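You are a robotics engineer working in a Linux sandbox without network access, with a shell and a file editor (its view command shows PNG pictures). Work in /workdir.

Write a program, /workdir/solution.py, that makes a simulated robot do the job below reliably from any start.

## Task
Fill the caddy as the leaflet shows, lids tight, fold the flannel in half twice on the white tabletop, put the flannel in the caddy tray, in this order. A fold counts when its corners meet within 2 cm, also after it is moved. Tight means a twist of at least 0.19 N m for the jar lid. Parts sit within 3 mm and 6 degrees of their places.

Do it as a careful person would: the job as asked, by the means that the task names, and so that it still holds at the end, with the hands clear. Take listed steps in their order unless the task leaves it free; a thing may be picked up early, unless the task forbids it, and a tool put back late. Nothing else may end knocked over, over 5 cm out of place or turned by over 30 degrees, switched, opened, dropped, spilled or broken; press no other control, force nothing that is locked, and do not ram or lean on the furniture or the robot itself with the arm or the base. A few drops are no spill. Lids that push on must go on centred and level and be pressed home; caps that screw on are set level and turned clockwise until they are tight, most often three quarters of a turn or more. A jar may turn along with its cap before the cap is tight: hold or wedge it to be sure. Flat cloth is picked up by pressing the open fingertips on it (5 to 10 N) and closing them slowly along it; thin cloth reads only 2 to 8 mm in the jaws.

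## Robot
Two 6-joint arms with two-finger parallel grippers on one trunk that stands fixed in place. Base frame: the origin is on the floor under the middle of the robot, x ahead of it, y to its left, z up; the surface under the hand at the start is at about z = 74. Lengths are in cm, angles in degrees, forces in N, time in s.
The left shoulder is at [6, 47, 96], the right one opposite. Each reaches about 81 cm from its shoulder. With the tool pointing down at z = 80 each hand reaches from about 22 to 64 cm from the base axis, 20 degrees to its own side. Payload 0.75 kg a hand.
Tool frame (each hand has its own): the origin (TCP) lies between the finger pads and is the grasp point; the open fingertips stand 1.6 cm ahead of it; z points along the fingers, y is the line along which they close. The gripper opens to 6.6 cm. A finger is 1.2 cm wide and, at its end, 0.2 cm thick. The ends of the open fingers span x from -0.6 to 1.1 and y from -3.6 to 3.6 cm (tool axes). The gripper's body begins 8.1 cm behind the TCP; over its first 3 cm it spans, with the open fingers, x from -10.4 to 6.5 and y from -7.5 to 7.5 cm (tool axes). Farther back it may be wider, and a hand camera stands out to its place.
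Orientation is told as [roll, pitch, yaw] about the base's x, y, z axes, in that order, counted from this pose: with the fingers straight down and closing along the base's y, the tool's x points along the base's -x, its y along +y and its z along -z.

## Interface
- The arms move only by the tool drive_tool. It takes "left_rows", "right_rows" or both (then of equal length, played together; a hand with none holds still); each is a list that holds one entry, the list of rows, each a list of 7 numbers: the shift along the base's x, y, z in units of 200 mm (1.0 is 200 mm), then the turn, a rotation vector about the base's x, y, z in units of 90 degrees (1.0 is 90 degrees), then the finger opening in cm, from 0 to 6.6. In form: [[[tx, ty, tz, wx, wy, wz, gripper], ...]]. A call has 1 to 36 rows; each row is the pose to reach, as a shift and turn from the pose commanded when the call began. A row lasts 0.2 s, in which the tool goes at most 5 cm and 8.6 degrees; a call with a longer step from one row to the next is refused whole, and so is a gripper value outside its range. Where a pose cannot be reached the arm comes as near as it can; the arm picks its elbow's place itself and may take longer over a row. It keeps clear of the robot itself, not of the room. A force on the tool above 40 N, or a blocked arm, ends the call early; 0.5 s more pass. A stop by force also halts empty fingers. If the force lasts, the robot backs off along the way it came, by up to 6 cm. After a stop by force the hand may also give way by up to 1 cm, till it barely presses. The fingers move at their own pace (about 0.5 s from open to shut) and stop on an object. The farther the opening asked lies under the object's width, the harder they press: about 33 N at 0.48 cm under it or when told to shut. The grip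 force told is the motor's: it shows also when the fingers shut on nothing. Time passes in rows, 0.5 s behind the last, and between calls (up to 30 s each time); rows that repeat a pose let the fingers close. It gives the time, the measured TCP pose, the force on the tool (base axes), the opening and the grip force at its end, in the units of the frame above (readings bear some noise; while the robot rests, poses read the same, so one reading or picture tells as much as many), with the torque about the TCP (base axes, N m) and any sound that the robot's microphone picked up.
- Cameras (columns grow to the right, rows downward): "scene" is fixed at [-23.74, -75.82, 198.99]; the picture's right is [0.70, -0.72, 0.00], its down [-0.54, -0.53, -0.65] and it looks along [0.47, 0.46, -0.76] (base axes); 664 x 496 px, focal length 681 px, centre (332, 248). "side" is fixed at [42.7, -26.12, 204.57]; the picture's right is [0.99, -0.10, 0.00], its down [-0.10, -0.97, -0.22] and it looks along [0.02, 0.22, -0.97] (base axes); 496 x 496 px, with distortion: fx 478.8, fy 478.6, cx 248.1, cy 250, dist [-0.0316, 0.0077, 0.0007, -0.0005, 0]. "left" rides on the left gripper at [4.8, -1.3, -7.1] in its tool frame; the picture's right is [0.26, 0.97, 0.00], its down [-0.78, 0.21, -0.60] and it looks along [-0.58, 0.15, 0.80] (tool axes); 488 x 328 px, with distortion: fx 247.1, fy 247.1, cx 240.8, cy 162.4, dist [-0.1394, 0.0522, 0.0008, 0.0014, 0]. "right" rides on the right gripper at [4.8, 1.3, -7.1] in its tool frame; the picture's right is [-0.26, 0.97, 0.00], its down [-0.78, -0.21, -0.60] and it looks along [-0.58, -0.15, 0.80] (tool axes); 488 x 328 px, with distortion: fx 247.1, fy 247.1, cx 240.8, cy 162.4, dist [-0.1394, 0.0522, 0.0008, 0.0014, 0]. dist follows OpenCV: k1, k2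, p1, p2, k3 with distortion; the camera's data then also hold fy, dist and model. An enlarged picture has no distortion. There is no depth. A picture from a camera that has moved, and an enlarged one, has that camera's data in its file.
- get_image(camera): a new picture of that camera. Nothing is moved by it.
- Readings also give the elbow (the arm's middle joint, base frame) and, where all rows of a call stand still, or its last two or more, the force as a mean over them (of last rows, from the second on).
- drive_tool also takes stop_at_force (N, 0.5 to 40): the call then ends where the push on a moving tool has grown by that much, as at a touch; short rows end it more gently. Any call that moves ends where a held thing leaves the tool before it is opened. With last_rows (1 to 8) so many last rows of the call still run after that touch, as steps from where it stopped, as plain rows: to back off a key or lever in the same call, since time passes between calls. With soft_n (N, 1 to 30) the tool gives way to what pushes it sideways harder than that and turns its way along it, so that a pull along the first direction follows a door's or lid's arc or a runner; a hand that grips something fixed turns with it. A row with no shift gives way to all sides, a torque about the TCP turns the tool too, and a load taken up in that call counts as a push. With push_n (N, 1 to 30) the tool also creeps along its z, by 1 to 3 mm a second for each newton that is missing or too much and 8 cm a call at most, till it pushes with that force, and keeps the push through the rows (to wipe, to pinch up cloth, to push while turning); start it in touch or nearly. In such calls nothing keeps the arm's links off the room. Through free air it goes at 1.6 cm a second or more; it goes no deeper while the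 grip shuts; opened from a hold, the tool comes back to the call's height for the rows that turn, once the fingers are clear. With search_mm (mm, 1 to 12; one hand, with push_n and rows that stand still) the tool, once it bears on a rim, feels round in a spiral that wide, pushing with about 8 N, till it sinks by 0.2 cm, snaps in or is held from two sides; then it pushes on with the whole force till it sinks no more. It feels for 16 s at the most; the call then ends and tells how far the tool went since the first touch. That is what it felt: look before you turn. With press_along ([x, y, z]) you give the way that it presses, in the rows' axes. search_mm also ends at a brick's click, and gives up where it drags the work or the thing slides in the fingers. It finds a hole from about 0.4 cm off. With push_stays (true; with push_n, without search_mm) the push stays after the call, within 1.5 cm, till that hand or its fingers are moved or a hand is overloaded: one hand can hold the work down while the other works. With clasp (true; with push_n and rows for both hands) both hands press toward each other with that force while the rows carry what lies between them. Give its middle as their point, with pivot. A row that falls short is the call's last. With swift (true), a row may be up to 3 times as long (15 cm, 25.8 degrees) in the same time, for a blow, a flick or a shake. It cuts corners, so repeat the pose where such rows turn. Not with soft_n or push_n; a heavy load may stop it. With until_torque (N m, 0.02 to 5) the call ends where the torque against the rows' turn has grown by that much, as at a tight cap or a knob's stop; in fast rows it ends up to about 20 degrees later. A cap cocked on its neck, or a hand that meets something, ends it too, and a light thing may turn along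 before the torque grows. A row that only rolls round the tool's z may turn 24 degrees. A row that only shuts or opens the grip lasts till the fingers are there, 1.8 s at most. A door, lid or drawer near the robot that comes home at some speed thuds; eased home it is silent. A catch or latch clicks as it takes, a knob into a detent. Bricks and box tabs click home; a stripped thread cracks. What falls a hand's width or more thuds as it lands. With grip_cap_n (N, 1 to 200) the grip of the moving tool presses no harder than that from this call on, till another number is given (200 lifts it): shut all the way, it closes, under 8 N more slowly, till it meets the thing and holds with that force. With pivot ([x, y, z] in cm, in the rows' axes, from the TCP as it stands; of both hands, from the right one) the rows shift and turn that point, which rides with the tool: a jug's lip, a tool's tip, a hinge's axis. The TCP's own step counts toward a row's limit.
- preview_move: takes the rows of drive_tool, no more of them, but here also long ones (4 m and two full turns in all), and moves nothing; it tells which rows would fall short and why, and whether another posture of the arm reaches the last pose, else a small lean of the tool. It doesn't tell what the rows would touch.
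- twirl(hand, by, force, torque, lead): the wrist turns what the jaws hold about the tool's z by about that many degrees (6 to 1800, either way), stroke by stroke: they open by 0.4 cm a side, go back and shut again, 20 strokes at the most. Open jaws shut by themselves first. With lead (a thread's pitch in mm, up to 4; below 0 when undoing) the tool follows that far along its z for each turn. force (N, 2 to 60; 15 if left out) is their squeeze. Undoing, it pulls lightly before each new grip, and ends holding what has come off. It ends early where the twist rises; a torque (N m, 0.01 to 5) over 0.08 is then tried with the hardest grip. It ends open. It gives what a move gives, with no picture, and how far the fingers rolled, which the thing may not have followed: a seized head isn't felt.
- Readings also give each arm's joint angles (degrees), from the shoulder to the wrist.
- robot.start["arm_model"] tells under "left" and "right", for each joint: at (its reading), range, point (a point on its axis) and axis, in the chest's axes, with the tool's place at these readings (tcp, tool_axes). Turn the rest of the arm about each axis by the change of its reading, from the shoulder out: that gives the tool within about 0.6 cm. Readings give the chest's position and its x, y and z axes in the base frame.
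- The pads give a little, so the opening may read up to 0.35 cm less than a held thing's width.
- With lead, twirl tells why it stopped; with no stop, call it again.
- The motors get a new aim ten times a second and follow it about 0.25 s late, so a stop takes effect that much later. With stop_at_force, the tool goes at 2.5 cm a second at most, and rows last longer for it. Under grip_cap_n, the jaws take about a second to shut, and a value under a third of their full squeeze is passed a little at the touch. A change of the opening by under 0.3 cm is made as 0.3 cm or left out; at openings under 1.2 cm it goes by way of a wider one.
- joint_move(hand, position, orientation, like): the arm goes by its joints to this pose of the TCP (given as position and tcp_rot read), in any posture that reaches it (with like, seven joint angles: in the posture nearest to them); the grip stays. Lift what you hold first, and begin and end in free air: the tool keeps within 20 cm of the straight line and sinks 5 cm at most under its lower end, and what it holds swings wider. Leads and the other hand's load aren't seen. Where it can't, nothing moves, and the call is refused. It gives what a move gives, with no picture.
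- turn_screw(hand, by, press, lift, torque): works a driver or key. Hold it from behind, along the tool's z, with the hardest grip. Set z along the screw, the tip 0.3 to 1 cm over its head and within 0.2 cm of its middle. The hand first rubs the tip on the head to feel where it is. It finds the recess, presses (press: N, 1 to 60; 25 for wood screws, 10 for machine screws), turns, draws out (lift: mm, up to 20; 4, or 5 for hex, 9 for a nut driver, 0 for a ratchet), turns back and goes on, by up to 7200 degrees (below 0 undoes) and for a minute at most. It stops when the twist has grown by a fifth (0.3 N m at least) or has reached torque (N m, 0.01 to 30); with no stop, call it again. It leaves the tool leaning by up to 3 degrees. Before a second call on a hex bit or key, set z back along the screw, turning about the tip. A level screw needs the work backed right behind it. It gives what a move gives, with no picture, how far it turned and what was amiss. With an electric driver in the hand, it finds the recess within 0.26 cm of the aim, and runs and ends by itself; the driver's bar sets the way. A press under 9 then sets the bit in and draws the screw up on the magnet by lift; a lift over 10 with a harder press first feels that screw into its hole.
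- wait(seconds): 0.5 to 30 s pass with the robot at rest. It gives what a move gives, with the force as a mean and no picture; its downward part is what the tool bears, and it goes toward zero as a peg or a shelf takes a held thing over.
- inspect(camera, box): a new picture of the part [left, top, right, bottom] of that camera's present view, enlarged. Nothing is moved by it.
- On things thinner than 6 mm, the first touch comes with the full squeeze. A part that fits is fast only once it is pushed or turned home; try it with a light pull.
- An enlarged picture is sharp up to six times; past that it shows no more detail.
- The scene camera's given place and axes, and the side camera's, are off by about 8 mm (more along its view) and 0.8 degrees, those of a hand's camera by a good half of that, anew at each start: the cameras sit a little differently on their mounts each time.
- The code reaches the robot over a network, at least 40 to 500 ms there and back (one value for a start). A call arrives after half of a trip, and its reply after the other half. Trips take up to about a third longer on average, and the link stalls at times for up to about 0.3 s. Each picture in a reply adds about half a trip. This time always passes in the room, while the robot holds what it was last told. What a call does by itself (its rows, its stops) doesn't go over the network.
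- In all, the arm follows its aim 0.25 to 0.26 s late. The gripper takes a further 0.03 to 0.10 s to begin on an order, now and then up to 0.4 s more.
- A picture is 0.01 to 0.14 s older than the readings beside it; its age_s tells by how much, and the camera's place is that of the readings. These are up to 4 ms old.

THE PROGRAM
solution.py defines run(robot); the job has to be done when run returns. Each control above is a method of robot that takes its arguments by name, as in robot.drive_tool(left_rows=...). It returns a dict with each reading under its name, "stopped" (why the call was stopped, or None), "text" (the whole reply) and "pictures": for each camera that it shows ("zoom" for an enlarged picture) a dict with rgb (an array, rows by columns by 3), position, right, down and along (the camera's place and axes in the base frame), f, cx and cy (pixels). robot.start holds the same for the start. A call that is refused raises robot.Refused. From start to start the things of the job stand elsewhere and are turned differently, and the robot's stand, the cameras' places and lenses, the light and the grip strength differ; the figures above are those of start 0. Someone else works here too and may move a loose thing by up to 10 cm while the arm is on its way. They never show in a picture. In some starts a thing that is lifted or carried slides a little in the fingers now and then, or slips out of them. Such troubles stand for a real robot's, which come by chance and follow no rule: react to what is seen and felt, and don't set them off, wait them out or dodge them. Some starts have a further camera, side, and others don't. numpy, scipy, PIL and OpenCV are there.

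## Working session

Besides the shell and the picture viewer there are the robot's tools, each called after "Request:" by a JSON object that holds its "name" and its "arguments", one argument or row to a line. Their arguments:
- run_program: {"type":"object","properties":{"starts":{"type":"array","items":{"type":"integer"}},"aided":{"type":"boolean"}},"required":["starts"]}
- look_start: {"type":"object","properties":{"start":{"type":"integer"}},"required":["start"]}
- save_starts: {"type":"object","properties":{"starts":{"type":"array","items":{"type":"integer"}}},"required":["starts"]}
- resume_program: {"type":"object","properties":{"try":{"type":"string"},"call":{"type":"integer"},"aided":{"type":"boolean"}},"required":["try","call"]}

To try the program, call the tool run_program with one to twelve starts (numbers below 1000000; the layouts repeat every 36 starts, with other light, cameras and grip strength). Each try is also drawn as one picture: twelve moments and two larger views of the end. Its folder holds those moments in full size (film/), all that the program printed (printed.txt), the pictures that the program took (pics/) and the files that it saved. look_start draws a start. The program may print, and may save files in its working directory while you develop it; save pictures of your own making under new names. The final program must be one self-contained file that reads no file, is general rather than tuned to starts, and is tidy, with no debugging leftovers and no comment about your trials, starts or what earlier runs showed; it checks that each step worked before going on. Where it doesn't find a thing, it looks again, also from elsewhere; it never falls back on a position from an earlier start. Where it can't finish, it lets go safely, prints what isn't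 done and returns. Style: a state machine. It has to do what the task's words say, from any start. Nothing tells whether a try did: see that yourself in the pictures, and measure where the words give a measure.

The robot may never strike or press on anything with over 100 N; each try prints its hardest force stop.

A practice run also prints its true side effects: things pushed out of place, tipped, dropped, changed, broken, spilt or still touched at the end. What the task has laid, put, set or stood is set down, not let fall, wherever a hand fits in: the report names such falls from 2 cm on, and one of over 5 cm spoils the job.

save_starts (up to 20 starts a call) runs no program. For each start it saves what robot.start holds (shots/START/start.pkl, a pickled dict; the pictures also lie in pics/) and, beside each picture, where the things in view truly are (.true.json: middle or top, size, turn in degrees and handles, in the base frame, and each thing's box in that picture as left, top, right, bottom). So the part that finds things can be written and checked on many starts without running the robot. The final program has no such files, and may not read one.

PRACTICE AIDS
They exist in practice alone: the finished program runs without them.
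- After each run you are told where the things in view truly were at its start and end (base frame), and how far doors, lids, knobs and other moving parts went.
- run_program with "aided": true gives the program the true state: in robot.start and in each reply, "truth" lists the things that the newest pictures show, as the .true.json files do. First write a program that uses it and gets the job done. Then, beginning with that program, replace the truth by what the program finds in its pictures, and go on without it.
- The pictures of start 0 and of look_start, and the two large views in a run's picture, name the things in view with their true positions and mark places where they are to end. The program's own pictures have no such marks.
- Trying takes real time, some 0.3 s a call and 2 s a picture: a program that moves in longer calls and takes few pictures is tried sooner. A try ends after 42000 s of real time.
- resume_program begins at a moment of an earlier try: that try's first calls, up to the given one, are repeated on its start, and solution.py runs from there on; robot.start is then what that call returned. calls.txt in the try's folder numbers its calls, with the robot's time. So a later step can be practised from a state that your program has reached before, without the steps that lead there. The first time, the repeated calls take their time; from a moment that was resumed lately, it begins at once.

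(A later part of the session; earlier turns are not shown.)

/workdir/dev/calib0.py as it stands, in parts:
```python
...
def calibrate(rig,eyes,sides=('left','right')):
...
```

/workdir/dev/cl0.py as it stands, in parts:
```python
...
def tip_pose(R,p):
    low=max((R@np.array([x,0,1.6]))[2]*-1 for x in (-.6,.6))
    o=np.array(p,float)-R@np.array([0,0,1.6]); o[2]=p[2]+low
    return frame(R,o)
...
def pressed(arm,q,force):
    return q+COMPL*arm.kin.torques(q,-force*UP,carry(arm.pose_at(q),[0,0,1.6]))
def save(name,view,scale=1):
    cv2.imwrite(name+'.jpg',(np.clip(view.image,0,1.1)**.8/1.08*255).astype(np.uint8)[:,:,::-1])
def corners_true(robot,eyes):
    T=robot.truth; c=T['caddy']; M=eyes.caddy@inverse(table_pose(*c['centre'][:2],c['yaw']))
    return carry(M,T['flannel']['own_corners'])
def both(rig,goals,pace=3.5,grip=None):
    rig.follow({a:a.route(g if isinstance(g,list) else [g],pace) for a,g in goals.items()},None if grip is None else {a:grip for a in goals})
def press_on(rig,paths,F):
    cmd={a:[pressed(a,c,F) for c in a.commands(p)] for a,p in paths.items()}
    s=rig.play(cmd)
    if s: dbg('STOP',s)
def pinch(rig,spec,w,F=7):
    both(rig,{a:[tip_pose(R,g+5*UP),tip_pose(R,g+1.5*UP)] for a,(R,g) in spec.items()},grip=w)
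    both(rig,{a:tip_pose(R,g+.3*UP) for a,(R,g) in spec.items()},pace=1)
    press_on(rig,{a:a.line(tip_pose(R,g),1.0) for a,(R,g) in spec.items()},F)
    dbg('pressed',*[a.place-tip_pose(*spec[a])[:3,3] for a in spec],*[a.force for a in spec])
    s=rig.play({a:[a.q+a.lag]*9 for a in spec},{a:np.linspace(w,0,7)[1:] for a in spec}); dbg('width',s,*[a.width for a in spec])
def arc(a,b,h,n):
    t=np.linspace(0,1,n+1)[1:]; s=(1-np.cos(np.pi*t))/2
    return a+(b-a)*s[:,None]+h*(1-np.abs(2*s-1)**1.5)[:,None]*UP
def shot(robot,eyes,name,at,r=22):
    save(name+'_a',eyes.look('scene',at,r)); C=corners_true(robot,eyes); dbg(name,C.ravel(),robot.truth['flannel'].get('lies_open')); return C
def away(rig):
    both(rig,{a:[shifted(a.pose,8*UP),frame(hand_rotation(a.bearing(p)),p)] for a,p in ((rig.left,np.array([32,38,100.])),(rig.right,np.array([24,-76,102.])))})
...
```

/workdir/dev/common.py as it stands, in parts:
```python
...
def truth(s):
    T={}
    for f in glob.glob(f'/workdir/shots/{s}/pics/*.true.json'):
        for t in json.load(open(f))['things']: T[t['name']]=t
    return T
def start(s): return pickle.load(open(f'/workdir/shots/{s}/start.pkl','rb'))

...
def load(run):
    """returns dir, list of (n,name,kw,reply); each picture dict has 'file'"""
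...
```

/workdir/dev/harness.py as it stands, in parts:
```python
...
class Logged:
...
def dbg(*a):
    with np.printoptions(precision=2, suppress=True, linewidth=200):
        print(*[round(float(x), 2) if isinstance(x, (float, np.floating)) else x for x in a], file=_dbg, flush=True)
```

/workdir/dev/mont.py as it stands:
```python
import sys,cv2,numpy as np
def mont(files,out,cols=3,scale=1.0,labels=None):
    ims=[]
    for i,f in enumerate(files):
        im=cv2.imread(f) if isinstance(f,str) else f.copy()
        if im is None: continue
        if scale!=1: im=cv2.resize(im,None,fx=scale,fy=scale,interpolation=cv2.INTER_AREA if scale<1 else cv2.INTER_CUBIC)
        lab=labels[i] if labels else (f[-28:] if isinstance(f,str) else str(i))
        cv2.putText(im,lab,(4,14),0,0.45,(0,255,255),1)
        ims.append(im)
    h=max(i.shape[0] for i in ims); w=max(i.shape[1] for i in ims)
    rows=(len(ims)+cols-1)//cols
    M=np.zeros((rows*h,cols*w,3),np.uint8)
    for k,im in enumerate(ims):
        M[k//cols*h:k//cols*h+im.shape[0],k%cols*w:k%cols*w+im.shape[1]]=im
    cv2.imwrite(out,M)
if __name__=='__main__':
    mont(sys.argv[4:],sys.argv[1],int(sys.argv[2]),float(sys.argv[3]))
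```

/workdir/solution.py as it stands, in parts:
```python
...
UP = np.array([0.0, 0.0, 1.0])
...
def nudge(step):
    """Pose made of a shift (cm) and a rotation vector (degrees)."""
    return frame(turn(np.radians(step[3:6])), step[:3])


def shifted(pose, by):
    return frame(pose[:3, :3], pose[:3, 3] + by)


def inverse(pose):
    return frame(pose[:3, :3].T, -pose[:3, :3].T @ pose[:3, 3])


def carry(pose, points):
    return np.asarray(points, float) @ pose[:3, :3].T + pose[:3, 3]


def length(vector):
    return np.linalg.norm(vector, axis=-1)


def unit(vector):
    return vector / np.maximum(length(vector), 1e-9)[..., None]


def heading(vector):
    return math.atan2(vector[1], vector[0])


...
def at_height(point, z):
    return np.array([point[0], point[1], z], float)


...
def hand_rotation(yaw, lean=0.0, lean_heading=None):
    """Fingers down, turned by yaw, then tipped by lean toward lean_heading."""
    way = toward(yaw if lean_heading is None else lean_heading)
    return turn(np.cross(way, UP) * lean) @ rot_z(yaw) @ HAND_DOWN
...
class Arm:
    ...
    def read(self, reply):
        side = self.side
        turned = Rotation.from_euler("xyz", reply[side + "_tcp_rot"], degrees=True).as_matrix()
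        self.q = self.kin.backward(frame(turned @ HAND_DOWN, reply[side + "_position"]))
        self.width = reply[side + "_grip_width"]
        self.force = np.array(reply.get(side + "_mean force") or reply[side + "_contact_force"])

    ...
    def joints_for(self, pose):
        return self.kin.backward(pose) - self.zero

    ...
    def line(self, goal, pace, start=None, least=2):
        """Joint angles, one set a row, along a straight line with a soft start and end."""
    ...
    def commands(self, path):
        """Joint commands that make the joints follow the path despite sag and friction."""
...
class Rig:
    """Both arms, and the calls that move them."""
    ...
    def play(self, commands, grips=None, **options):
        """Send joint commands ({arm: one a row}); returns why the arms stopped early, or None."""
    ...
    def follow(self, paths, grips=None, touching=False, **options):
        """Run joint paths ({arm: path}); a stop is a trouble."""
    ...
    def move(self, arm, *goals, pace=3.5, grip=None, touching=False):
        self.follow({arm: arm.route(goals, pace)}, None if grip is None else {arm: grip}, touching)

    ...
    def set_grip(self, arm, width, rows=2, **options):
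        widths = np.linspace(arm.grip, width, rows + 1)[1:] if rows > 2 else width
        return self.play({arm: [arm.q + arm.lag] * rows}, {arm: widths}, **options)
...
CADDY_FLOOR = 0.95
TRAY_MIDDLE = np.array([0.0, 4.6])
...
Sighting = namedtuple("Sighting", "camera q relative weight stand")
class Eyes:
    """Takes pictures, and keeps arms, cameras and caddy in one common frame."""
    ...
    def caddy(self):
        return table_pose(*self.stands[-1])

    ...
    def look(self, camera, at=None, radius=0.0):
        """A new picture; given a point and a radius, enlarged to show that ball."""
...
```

View /workdir/view/m.png

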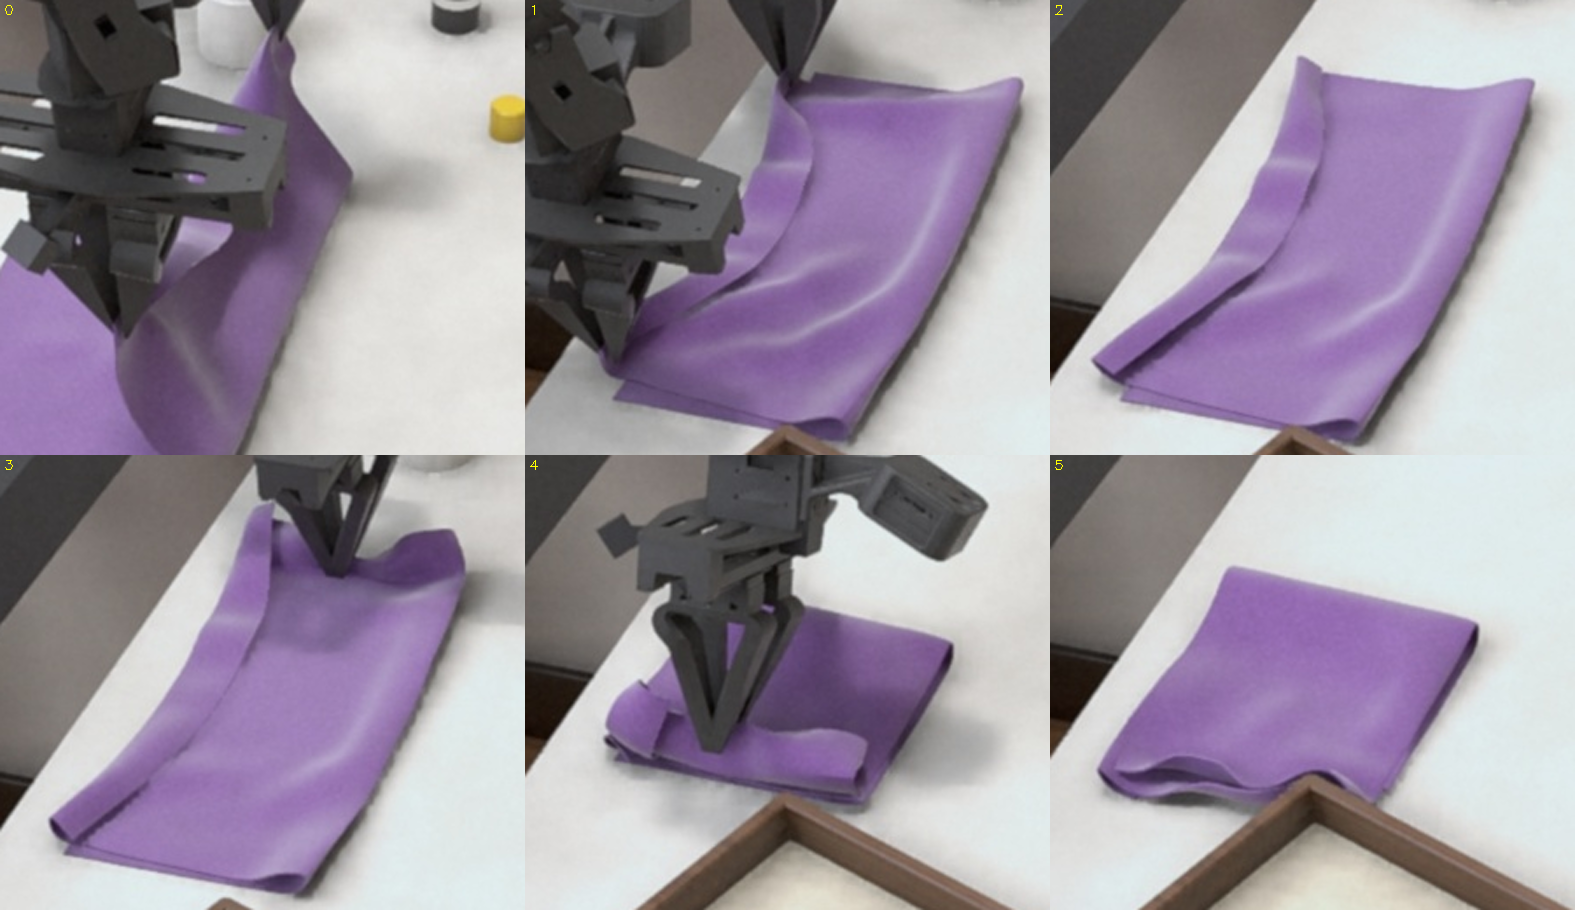

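```bash
cd /workdir && mkdir -p cache
cat >> dev/calib0.py <<'EOF'
def cached_calibration(robot,rig,eyes):
    key='/workdir/cache/'+'_'.join(str(v) for v in robot.start['left_position']+robot.start['right_position'])
    if _os.path.exists(key):
        eyes.errors,eyes.stands,eyes.sightings=_pk.load(open(key,'rb')); eyes.sightings=[Sighting(*s) for s in eyes.sightings]
        for arm,errors in zip(rig.arms,eyes.errors.reshape(2,12)): arm.zero,arm.mount=np.radians(errors[:6]),arm.given_mount@nudge(errors[6:])
    else:
        calibrate(rig,eyes); _pk.dump((eyes.errors,eyes.stands,[tuple(s) for s in eyes.sightings]),open(key,'wb'))
def counter():
    f='/workdir/cache/count'; import fcntl
    with open(f,'a+') as h:
        fcntl.flock(h,fcntl.LOCK_EX); h.seek(0); n=len(h.read()); h.write('x')
    return n
EOF
cat >> dev/cl0.py <<'EOF'
def drag(robot,rig,eyes,x=23.9,y=1.0):
    L,Rr=rig.left,rig.right; eyes.look('scene'); C=corners_true(robot,eyes)
    lean=math.radians(10); RS={L:hand_rotation(-math.pi/2,lean),Rr:hand_rotation(math.pi/2,lean)}
    along=unit(at_height(C[0]-C[1],0)); inward=np.cross(along,UP); W=28.8
    a={L:at_height(C[0]+3*inward-2.5*along,74.2),Rr:at_height(C[1]+3*inward+2.5*along,74.2)}
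    b={L:np.array([x+3,y+W/2-2.5,74.2]),Rr:np.array([x+3,y+2.5-W/2,74.2])}
    both(rig,{k:[tip_pose(RS[k],a[k]+12*UP),tip_pose(RS[k],a[k]+1*UP)] for k in a},grip=2.0)
    press_on(rig,{k:k.line(tip_pose(RS[k],a[k]),1.0) for k in a},5)
    press_on(rig,{k:[k.joints_for(tip_pose(RS[k],p)) for p in np.linspace(a[k],b[k],14)] for k in a},5)
    both(rig,{k:tip_pose(RS[k],b[k]+3*UP) for k in a},1.5)
    eyes.look('scene'); return corners_true(robot,eyes)
EOF
cat > dev/exp9.py <<'EOF'
VAR=[dict(ang=0,w=4,ins=1.3,side=1.8,h=2.5,short=3.5,op=1),
     dict(ang=0,w=4,ins=.7,side=1.5,h=1.6,short=3.0,op=1),
     dict(ang=45,w=4.4,ins=1.6,side=1.6,h=.8,short=2.5,op=4),
     dict(ang=45,w=4.4,ins=1.6,side=1.6,h=2.2,short=2.5,op=1),
     dict(ang=90,w=4,ins=.6,side=1.3,h=1.0,short=1.0,op=4),
     dict(ang=0,w=4,ins=1.3,side=1.8,h=.6,short=3.5,op=4,sweep=5)]
def run(robot):
    robot=Logged(robot); T=robot.truth; n=counter(); V=VAR[n%len(VAR)]
    rig=Rig(robot); eyes=Eyes(rig); cached_calibration(robot,rig,eyes); dbg('VAR',n,V)
    L,Rr=rig.left,rig.right; mid=np.array([36,0,76.])
    C=drag(robot,rig,eyes); lean=math.radians(8)
    along=unit(at_height(C[3]-C[2],0)); outward=np.cross(along,UP); ang=math.radians(V['ang'])
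    RS={L:hand_rotation(heading(-along)+ang,lean),Rr:hand_rotation(heading(along)-ang,lean)}
    a={L:at_height(C[3]-V['side']*along-V['ins']*outward,74.15),Rr:at_height(C[2]+V['side']*along-V['ins']*outward,74.15)}
    both(rig,{k:[shifted(k.pose,6*UP),tip_pose(RS[k],a[k]+10*UP)] for k in a})
    pinch(rig,{k:(RS[k],a[k]) for k in a},V['w']); C=shot(robot,eyes,'f2',mid)
    b={L:at_height(C[0]-V['side']*along+V['short']*outward,74.15+V['h']),Rr:at_height(C[1]+V['side']*along+V['short']*outward,74.15+V['h'])}
    rig.follow({k:[k.joints_for(tip_pose(RS[k],p)) for p in arc(a[k],b[k],9,30)] for k in a}); shot(robot,eyes,'f4',mid,15); dbg(L.width,Rr.width,b[L],b[Rr])
    W=1.2 if V.get('sweep') else 4
    rig.play({k:[k.q+k.lag]*(V['op']+2) for k in a},{k:np.linspace(0,W,V['op']+1)[1:] for k in a})
    if V.get('sweep'): both(rig,{k:shifted(k.pose,-V['sweep']*outward) for k in a},.8)
    both(rig,{k:shifted(k.pose,4*UP-1*outward) for k in a},1.5); away(rig)
    C=shot(robot,eyes,'f5',mid,15); save('f5_b',eyes.look('side',mid,15)); dbg('GAP',C[3]-C[0],C[2]-C[1])
EOF
rm -f cache/count; cat src/*.py dev/harness.py dev/calib0.py dev/cl0.py dev/exp9.py > solution.py
```

```text
(no output)
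```

Request:
{"name": "run_program", "arguments": {
  "starts": [33,33,33,33,33,33],
  "aided": true
}}

```text
start 33: the program ran to its end; ended at 120 s after 56 calls; force stops 0; side effects: none; picture: runs/015_start33/film.png
truly, at the start (base frame, cm): caddy middle [46.9, -31.0, 75.5], turned 70.0 degrees; soaking jar middle [32.6, 28.0, 76.8], turned -9.0 degrees; ring sieve middle [32.9, 40.0, 76.3], turned 20.0 degrees; silver wash bottle middle [48.6, 54.4, 78.5], turned 135.0 degrees; eye loupe middle [44.2, 34.2, 76.2], turned -122.0 degrees; ring brush middle [26.3, 32.2, 78.5], turned -59.0 degrees; jar lid middle [54.0, 41.6, 74.7], turned 42.0 degrees; bottle cap middle [50.0, 23.3, 75.0], turned -127.0 degrees; flannel middle [47.0, 6.3, 74.2], its own corners [[30.8, 19.1, 74.1], [33.7, -9.3, 74.3], [63.2, -6.6, 74.1], [60.5, 21.9, 74.1]], 97% lying open; white tabletop top [56.2, 7.5, 74.0], turned -90.0 degrees; caddy tray top [42.6, -29.5, 74.8], turned 70.0 degrees
truly, at the end (base frame, cm): caddy middle [46.9, -31.0, 75.5], turned 70.0 degrees; soaking jar middle [32.6, 28.0, 76.8], turned -9.0 degrees; ring sieve middle [32.9, 40.0, 76.3], turned 20.0 degrees; silver wash bottle middle [48.6, 54.4, 78.5], turned 135.0 degrees; eye loupe middle [44.2, 34.2, 76.2], turned -122.0 degrees; ring brush middle [26.3, 32.2, 78.5], turned -59.0 degrees; jar lid middle [54.0, 41.6, 74.7], turned 42.0 degrees; bottle cap middle [50.0, 23.3, 75.0], turned -127.0 degrees; flannel middle [34.1, 2.0, 74.2], its own corners [[25.7, 16.0, 74.1], [28.0, -13.6, 74.2], [28.7, -12.6, 75.6], [27.4, 15.5, 75.0]], 52% lying open; white tabletop top [56.2, 7.5, 74.0], turned -90.0 degrees; caddy tray top [42.6, -29.5, 74.8], turned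 70.0 degrees
```

Request:
{"name": "run_program", "arguments": {
  "starts": [69,105,141,177,213],
  "aided": true
}}

```text
start 69: the program ran to its end; ended at 125 s after 57 calls; force stops 0; side effects: none; picture: runs/016_start69/film.png
truly, at the start (base frame, cm): caddy middle [46.9, -31.1, 75.5], turned 70.0 degrees; soaking jar middle [32.6, 27.9, 76.8], turned -9.0 degrees; ring sieve middle [32.9, 40.0, 76.3], turned 20.0 degrees; silver wash bottle middle [48.6, 54.3, 78.5], turned 135.0 degrees; eye loupe middle [44.2, 34.2, 76.2], turned -122.0 degrees; ring brush middle [26.3, 32.2, 78.5], turned -59.0 degrees; jar lid middle [54.0, 41.6, 74.7], turned 42.0 degrees; bottle cap middle [50.0, 23.3, 75.0], turned -127.0 degrees; flannel middle [47.0, 6.3, 74.2], its own corners [[30.8, 19.1, 74.1], [33.6, -9.3, 74.3], [63.2, -6.6, 74.1], [60.5, 21.9, 74.1]], 97% lying open; white tabletop top [56.2, 7.5, 74.0], turned -90.0 degrees; caddy tray top [42.6, -29.5, 74.8], turned 70.0 degrees
truly, at the end (base frame, cm): caddy middle [46.9, -31.1, 75.5], turned 70.0 degrees; soaking jar middle [32.6, 27.9, 76.8], turned -9.0 degrees; ring sieve middle [32.9, 40.0, 76.3], turned 20.0 degrees; silver wash bottle middle [48.6, 54.3, 78.5], turned 135.0 degrees; eye loupe middle [44.2, 34.2, 76.2], turned -122.0 degrees; ring brush middle [26.3, 32.2, 78.5], turned -59.0 degrees; jar lid middle [54.0, 41.6, 74.7], turned 42.0 degrees; bottle cap middle [50.0, 23.3, 75.0], turned -127.0 degrees; flannel middle [31.6, 0.6, 74.2], its own corners [[26.4, 16.3, 74.1], [21.9, -13.1, 74.2], [23.7, -12.7, 75.7], [28.1, 15.7, 75.6]], 52% lying open; white tabletop top [56.2, 7.5, 74.0], turned -90.0 degrees; caddy tray top [42.6, -29.5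, 74.8], turned 70.0 degrees

start 105: the program ran to its end; ended at 128 s after 55 calls; force stops 0; side effects: none; picture: runs/016_start105/film.png
truly, at the start (base frame, cm): caddy middle [46.9, -31.1, 75.5], turned 70.0 degrees; soaking jar middle [32.6, 27.9, 76.8], turned -9.0 degrees; ring sieve middle [32.9, 40.0, 76.3], turned 20.0 degrees; silver wash bottle middle [48.6, 54.3, 78.5], turned 135.0 degrees; eye loupe middle [44.2, 34.2, 76.2], turned -122.0 degrees; ring brush middle [26.3, 32.2, 78.5], turned -59.0 degrees; jar lid middle [54.0, 41.6, 74.7], turned 42.0 degrees; bottle cap middle [50.0, 23.3, 75.0], turned -127.0 degrees; flannel middle [47.0, 6.3, 74.2], its own corners [[30.8, 19.1, 74.1], [33.6, -9.3, 74.3], [63.2, -6.6, 74.1], [60.5, 21.9, 74.1]], 97% lying open; white tabletop top [56.2, 7.5, 74.0], turned -90.0 degrees; caddy tray top [42.6, -29.5, 74.8], turned 70.0 degrees
truly, at the end (base frame, cm): caddy middle [46.9, -31.1, 75.5], turned 70.0 degrees; soaking jar middle [32.6, 27.9, 76.8], turned -9.0 degrees; ring sieve middle [32.9, 40.0, 76.3], turned 20.0 degrees; silver wash bottle middle [48.6, 54.3, 78.5], turned 135.0 degrees; eye loupe middle [44.2, 34.2, 76.2], turned -122.0 degrees; ring brush middle [26.3, 32.2, 78.5], turned -59.0 degrees; jar lid middle [54.0, 41.6, 74.7], turned 42.0 degrees; bottle cap middle [50.0, 23.3, 75.0], turned -127.0 degrees; flannel middle [30.9, 0.8, 74.3], its own corners [[24.9, 15.8, 74.1], [24.6, -13.7, 74.2], [29.6, -13.9, 74.4], [28.7, 14.9, 74.4]], 45% lying open; white tabletop top [56.2, 7.5, 74.0], turned -90.0 degrees; caddy tray top [42.6, -29.5, 74.8], turned 70.0 degrees

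start 141: the program ran to its end; ended at 143 s after 55 calls; force stops 0; side effects: none; picture: runs/016_start141/film.png
truly, at the start (base frame, cm): caddy middle [46.9, -31.1, 75.5], turned 70.0 degrees; soaking jar middle [32.6, 27.9, 76.8], turned -9.0 degrees; ring sieve middle [32.9, 40.0, 76.3], turned 20.0 degrees; silver wash bottle middle [48.6, 54.3, 78.5], turned 135.0 degrees; eye loupe middle [44.2, 34.2, 76.2], turned -122.0 degrees; ring brush middle [26.3, 32.2, 78.5], turned -59.0 degrees; jar lid middle [54.0, 41.6, 74.7], turned 42.0 degrees; bottle cap middle [50.0, 23.3, 75.0], turned -127.0 degrees; flannel middle [47.0, 6.3, 74.2], its own corners [[30.8, 19.1, 74.1], [33.6, -9.3, 74.3], [63.2, -6.6, 74.1], [60.5, 21.9, 74.1]], 97% lying open; white tabletop top [56.2, 7.5, 74.0], turned -90.0 degrees; caddy tray top [42.6, -29.5, 74.8], turned 70.0 degrees
truly, at the end (base frame, cm): caddy middle [46.9, -31.1, 75.5], turned 70.0 degrees; soaking jar middle [32.6, 27.9, 76.8], turned -9.0 degrees; ring sieve middle [32.9, 40.0, 76.3], turned 20.0 degrees; silver wash bottle middle [48.6, 54.3, 78.5], turned 135.0 degrees; eye loupe middle [44.2, 34.2, 76.2], turned -122.0 degrees; ring brush middle [26.3, 32.2, 78.5], turned -59.0 degrees; jar lid middle [54.0, 41.6, 74.7], turned 42.0 degrees; bottle cap middle [50.0, 23.3, 75.0], turned -127.0 degrees; flannel middle [32.3, -2.5, 74.6], its own corners [[25.9, 15.7, 74.1], [21.6, -13.5, 74.1], [24.5, -14.0, 76.0], [47.7, -2.3, 74.1]], 57% lying open; white tabletop top [56.2, 7.5, 74.0], turned -90.0 degrees; caddy tray top [42.6, -29.5, 74.8], turned 70.0 degrees

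start 177: the program ran to its end; ended at 104 s after 56 calls; force stops 0; side effects: none; picture: runs/016_start177/film.png
truly, at the start (base frame, cm): caddy middle [46.9, -31.1, 75.5], turned 70.0 degrees; soaking jar middle [32.6, 27.9, 76.8], turned -9.0 degrees; ring sieve middle [32.9, 40.0, 76.3], turned 20.0 degrees; silver wash bottle middle [48.6, 54.3, 78.5], turned 135.0 degrees; eye loupe middle [44.2, 34.2, 76.2], turned -122.0 degrees; ring brush middle [26.3, 32.2, 78.5], turned -59.0 degrees; jar lid middle [54.0, 41.6, 74.7], turned 42.0 degrees; bottle cap middle [50.0, 23.3, 75.0], turned -127.0 degrees; flannel middle [47.0, 6.3, 74.2], its own corners [[30.8, 19.1, 74.1], [33.6, -9.3, 74.3], [63.2, -6.6, 74.1], [60.5, 21.9, 74.1]], 97% lying open; white tabletop top [56.2, 7.5, 74.0], turned -90.0 degrees; caddy tray top [42.6, -29.5, 74.8], turned 70.0 degrees
truly, at the end (base frame, cm): caddy middle [46.9, -31.1, 75.5], turned 70.0 degrees; soaking jar middle [32.6, 27.9, 76.8], turned -9.0 degrees; ring sieve middle [32.9, 40.0, 76.3], turned 20.0 degrees; silver wash bottle middle [48.6, 54.3, 78.5], turned 135.0 degrees; eye loupe middle [44.2, 34.2, 76.2], turned -122.0 degrees; ring brush middle [26.3, 32.2, 78.5], turned -59.0 degrees; jar lid middle [54.0, 41.6, 74.7], turned 42.0 degrees; bottle cap middle [50.0, 23.3, 75.0], turned -127.0 degrees; flannel middle [33.3, 1.8, 74.3], its own corners [[26.6, 16.3, 74.1], [27.2, -13.5, 74.2], [25.0, -11.7, 75.2], [26.6, 17.0, 74.5]], 52% lying open; white tabletop top [56.2, 7.5, 74.0], turned -90.0 degrees; caddy tray top [42.6, -29.5, 74.8], turned 70.0 degrees

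start 213: the program ran to its end; ended at 129 s after 55 calls; force stops 0; side effects: none; picture: runs/016_start213/film.png
truly, at the start (base frame, cm): caddy middle [46.9, -31.0, 75.5], turned 70.0 degrees; soaking jar middle [32.6, 28.0, 76.8], turned -9.0 degrees; ring sieve middle [32.9, 40.0, 76.3], turned 20.0 degrees; silver wash bottle middle [48.6, 54.4, 78.5], turned 135.0 degrees; eye loupe middle [44.2, 34.2, 76.2], turned -122.0 degrees; ring brush middle [26.3, 32.2, 78.5], turned -59.0 degrees; jar lid middle [54.0, 41.6, 74.7], turned 42.0 degrees; bottle cap middle [50.0, 23.3, 75.0], turned -127.0 degrees; flannel middle [47.0, 6.3, 74.2], its own corners [[30.8, 19.1, 74.1], [33.7, -9.3, 74.3], [63.2, -6.6, 74.1], [60.5, 21.9, 74.1]], 97% lying open; white tabletop top [56.2, 7.5, 74.0], turned -90.0 degrees; caddy tray top [42.6, -29.5, 74.8], turned 70.0 degrees
truly, at the end (base frame, cm): caddy middle [46.9, -31.0, 75.5], turned 70.0 degrees; soaking jar middle [32.6, 28.0, 76.8], turned -9.0 degrees; ring sieve middle [32.9, 40.0, 76.3], turned 20.0 degrees; silver wash bottle middle [48.6, 54.4, 78.5], turned 135.0 degrees; eye loupe middle [44.2, 34.2, 76.2], turned -122.0 degrees; ring brush middle [26.3, 32.2, 78.5], turned -59.0 degrees; jar lid middle [54.0, 41.6, 74.7], turned 42.0 degrees; bottle cap middle [50.0, 23.3, 75.0], turned -127.0 degrees; flannel middle [30.3, 0.7, 74.3], its own corners [[25.1, 15.5, 74.1], [24.9, -13.9, 74.1], [29.0, -13.6, 76.0], [28.0, 14.7, 74.4]], 43% lying open; white tabletop top [56.2, 7.5, 74.0], turned -90.0 degrees; caddy tray top [42.6, -29.5, 74.8], turned 70.0 degrees
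```

```bash
cd /workdir; for d in runs/01[56]_*; do echo $d; grep -A9 VAR $d/debug.txt | grep -E "VAR|width|f5|GAP|STOP|^0"; done; python3 dev/mont.py view/m.png 4 0.6 $(for d in runs/01[56]_*; do echo $d/f4_a.jpg $d/f5_a.jpg; done)
```

```text
runs/015_start33
VAR 0 {'ang': 0, 'w': 4, 'ins': 1.3, 'side': 1.8, 'h': 2.5, 'short': 3.5, 'op': 1}
width None 0.78 0.21
0.2 0.21 [29.6  14.78 76.65] [ 31.43 -11.24  76.65]
f5 [ 25.98  16.31  74.1   28.08 -13.3   74.2   28.79 -12.31  75.6   27.67  15.8   75.  ] 0.52
GAP [ 1.7  -0.51  0.9 ] [0.71 1.   1.4 ]
runs/016_start105
VAR 2 {'ang': 45, 'w': 4.4, 'ins': 1.6, 'side': 1.6, 'h': 0.8, 'short': 2.5, 'op': 4}
width None 0.2 0.2
0.2 0.17 [27.72 14.93 74.95] [ 27.96 -11.47  74.95]
f5 [ 25.2   16.2   74.1   24.67 -13.3   74.2   29.67 -13.53  74.4   29.    15.27  74.4 ] 0.45
GAP [ 3.79 -0.93  0.3 ] [ 5.   -0.24  0.2 ]
runs/016_start141
VAR 4 {'ang': 90, 'w': 4, 'ins': 0.6, 'side': 1.3, 'h': 1.0, 'short': 1.0, 'op': 4}
width None 0.0 0.22
0.0 0.22 [25.32 14.63 75.15] [ 26.09 -12.38  75.15]
f5 [ 26.19  16.19  74.1   21.64 -12.98  74.1   24.53 -13.5   76.    47.83  -2.    74.1 ] 0.57
GAP [ 21.64 -18.19   0.  ] [ 2.9  -0.52  1.9 ]
runs/016_start177
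VAR 1 {'ang': 0, 'w': 4, 'ins': 0.7, 'side': 1.5, 'h': 1.6, 'short': 3.0, 'op': 1}
width stopped in row 4 (right hand): the held thing left the tool; the commanded pose is now the measured one 1.39 1.13
0.23 0.21 [29.41 15.74 75.75] [ 28.62 -10.96  75.75]
f5 [ 26.89  16.8   74.1   27.23 -13.    74.2   25.05 -11.19  75.2   26.9   17.5   74.5 ] 0.52
GAP [0.01 0.7  0.4 ] [-2.18  1.82  1.  ]
runs/016_start213
VAR 3 {'ang': 45, 'w': 4.4, 'ins': 1.6, 'side': 1.6, 'h': 2.2, 'short': 2.5, 'op': 1}
width None 0.24 0.24
0.24 0.22 [27.82 14.2  76.35] [ 27.97 -12.2   76.35]
f5 [ 25.41  15.68  74.1   24.98 -13.71  74.1   29.08 -13.45  76.    28.3   14.86  74.4 ] 0.43
GAP [ 2.89 -0.82  0.3 ] [4.1  0.27 1.9 ]
runs/016_start69
VAR 5 {'ang': 0, 'w': 4, 'ins': 1.3, 'side': 1.8, 'h': 0.6, 'short': 3.5, 'op': 4, 'sweep': 5}
width None 0.23 0.25
0.23 0.25 [29.72 14.68 74.75] [ 29.47 -11.52  74.75]
f5 [ 26.71  16.76  74.1   21.98 -12.61  74.2   23.79 -12.22  75.7   28.41  16.14  75.6 ] 0.52
GAP [ 1.7  -0.61  1.5 ] [1.8  0.39 1.5 ]
```

View /workdir/view/m.png

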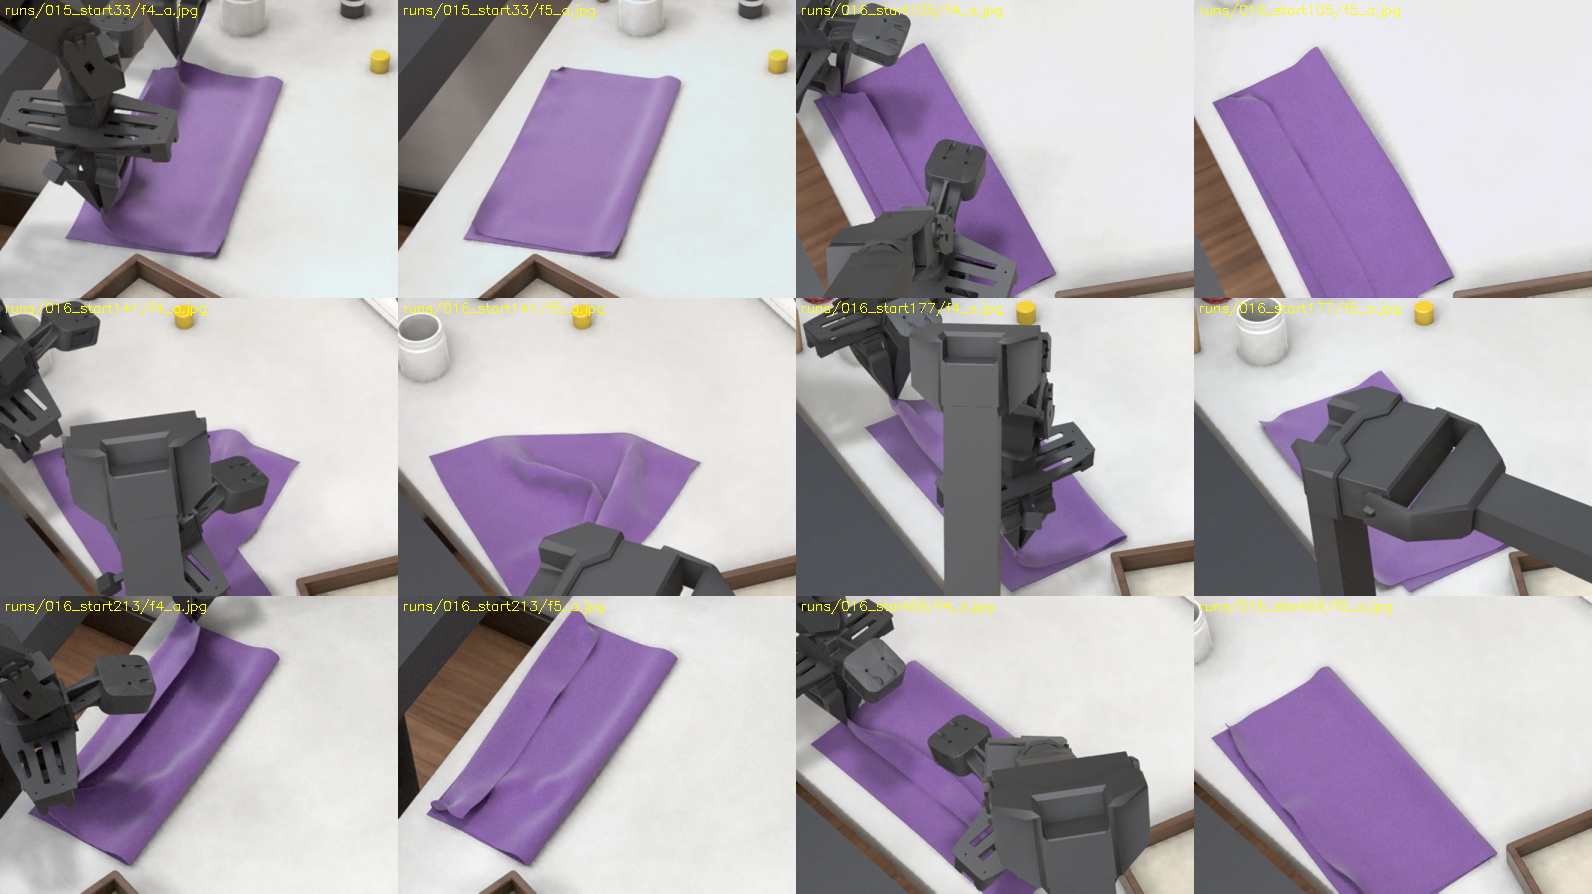

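```bash
cd /workdir
cat >> dev/cl0.py <<'EOF'
def pinch2(rig,spec,w,F=7,out=.7,still=1.0):
    """spec: arm -> (R, edge point, outward)"""
    g={a:at_height(e+(out-w/2)*o,74.15) for a,(R,e,o) in spec.items()}; RS={a:spec[a][0] for a in spec}
    both(rig,{a:[tip_pose(RS[a],g[a]+6*UP),tip_pose(RS[a],g[a]+1.8*UP)] for a in spec},grip=w)
    both(rig,{a:tip_pose(RS[a],g[a]+.5*UP) for a in spec},pace=1)
    press_on(rig,{a:a.line(tip_pose(RS[a],g[a]),1.0) for a in spec},F)
    n=8; end={a:g[a]-still*w/2*spec[a][2] for a in spec}
    cmd={a:[pressed(a,c,F) for c in a.commands([a.joints_for(tip_pose(RS[a],p)) for p in np.linspace(g[a],end[a],n+1)[1:]])] for a in spec}
    s=rig.play({a:c+c[-1:]*2 for a,c in cmd.items()},{a:np.linspace(w,0,n+1)[1:] for a in spec})
    if s: press_on(rig,{a:a.line(tip_pose(RS[a],end[a]),1.0,least=4) for a in spec},F)
    dbg('width',(s or '')[:40],*[a.width for a in spec],*[carry(a.pose,[0,0,1.6])-end[a] for a in spec])
    return end
def peek(robot,eyes,name,at,r=15):
    save(name,eyes.look('side' if 'side' in eyes.fixed else 'scene',at,r)); eyes.look('scene'); C=corners_true(robot,eyes); dbg(name,C.ravel(),robot.truth['flannel'].get('lies_open')); return C
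def spread(C): return max(length(a-b) for a in C for b in C)
EOF
cat > dev/exp10.py <<'EOF'
VAR=[dict(side=s,h=h) for s in (2,3.5,5) for h in (2.5,3.6)]
def run(robot):
    robot=Logged(robot); T=robot.truth; n=counter(); V=VAR[n%len(VAR)]
    rig=Rig(robot); eyes=Eyes(rig); cached_calibration(robot,rig,eyes); dbg('VAR',n,V)
    L,Rr=rig.left,rig.right; mid=np.array([36,0,76.])
    C=drag(robot,rig,eyes,24.5); lean=math.radians(12)
    along=unit(at_height(C[3]-C[2],0)); outward=np.cross(along,UP); sd=V['side']
    RS={L:hand_rotation(heading(-along),lean),Rr:hand_rotation(heading(along),lean)}
    e={L:C[3]-sd*along,Rr:C[2]+sd*along}
    both(rig,{k:[shifted(k.pose,6*UP),tip_pose(RS[k],e[k]+8*UP)] for k in e}); C0=C
    a=pinch2(rig,{k:(RS[k],e[k],outward) for k in e},4); C=peek(robot,eyes,'f2',mid); dbg('moved',C[:2,:2].ravel()-C0[:2,:2].ravel())
    m=(C[0]+C[1])/2; half=length(e[L]-e[Rr])/2
    b={L:at_height(m+half*along+2.6*outward,74.15+V['h']),Rr:at_height(m-half*along+2.6*outward,74.15+V['h'])}
    rig.follow({k:[k.joints_for(tip_pose(RS[k],p)) for p in arc(a[k],b[k],9-V['h']/2,30)] for k in a}); peek(robot,eyes,'f4',mid); dbg(L.width,Rr.width,b[L],b[Rr])
    rig.play({k:[k.q+k.lag]*3 for k in a},{k:5 for k in a})
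    both(rig,{k:shifted(k.pose,4*UP) for k in a},1.5); away(rig)
    C=peek(robot,eyes,'f5',mid); save('g5',eyes.look('scene',mid,15)); dbg('GAP1',C[3]-C[0],C[2]-C[1])
    across=unit(at_height(C[0]+C[3]-C[1]-C[2],0)); fw=np.cross(across,UP)
    R=hand_rotation(heading(fw)); nl=(C[0]+C[3])/2
    e=nl+(max(C[0]@across,C[3]@across)-nl@across)*across+6*fw
    rig.move(L,tip_pose(R,e+10*UP)); a=pinch2(rig,{L:(R,e,across)},4.4)[L]; C=peek(robot,eyes,'f6',mid)
    b=at_height((C[1]+C[2])/2+6*fw+3.3*across,74.5+V['h'])
    P=[L.joints_for(tip_pose(hand_rotation(heading(fw),math.radians(15)*k/29,heading(-across)),p)) for k,p in enumerate(arc(a,b,9-V['h']/2,30))]
    rig.follow({L:P}); peek(robot,eyes,'f8',mid); dbg(L.width,b)
    rig.set_grip(L,5,2); rig.move(L,shifted(L.pose,4*UP),pace=1.5); away(rig); mid=C[1]+7*fw+7*across
    C=peek(robot,eyes,'f9',mid,11); save('g9',eyes.look('scene',mid,11)); dbg('GAP2',(C-C[1]).ravel(),spread(C))
    c=C.mean(0); e=c+(min(C@across)-c@across)*across+7*fw
    rig.move(Rr,tip_pose(R,e+14*UP)); a=pinch2(rig,{Rr:(R,e,-across)},5)[Rr]; peek(robot,eyes,'fa',mid,11)
    t=np.linspace(0,1,16)[1:,None]
    rig.follow({Rr:[Rr.joints_for(tip_pose(R,p)) for p in a+9*across*t**1.5+18*UP*np.sin(t*np.pi/2)]})
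    tray=carry(eyes.caddy,[*TRAY_MIDDLE,CADDY_FLOOR]); ds=[eyes.caddy[:3,:3]@d for d in np.array([[1.,0,0],[-1,0,0],[0,1,0]])]
    d=max(ds,key=lambda d:d@unit(np.array([-.3,-1,0]))); R2=hand_rotation(heading(np.cross(-d,UP)))
    start=tray-5*d+18*UP; end=tray+3.5*d+.9*UP
    rig.move(Rr,tip_pose(R2,start),pace=2); save('gb',eyes.look('scene',start-7*UP,13))
    rig.move(Rr,tip_pose(R2,start-5.5*UP),pace=1.2); s0=start-5.5*UP
    rig.follow({Rr:[Rr.joints_for(tip_pose(R2,s0+at_height(end-s0,0)*np.sin(u*np.pi/2)+(end-s0)[2]*UP*(1-np.cos(u*np.pi/2))*.5+(end-s0)[2]*UP*u*.5)) for u in np.linspace(0,1,20)[1:]]}); dbg(Rr.width)
    rig.set_grip(Rr,4,4); rig.move(Rr,shifted(Rr.pose,5*UP),pace=1.5); away(rig)
    C=peek(robot,eyes,'fc',tray,12); save('gc',eyes.look('scene',tray,12)); dbg('GAP3',(C-C[1]).ravel(),spread(C),carry(inverse(eyes.caddy),C.mean(0))[:2]-TRAY_MIDDLE)
EOF
rm -f cache/count; cat src/*.py dev/harness.py dev/calib0.py dev/cl0.py dev/exp10.py > solution.py
```

```text
(no output)
```

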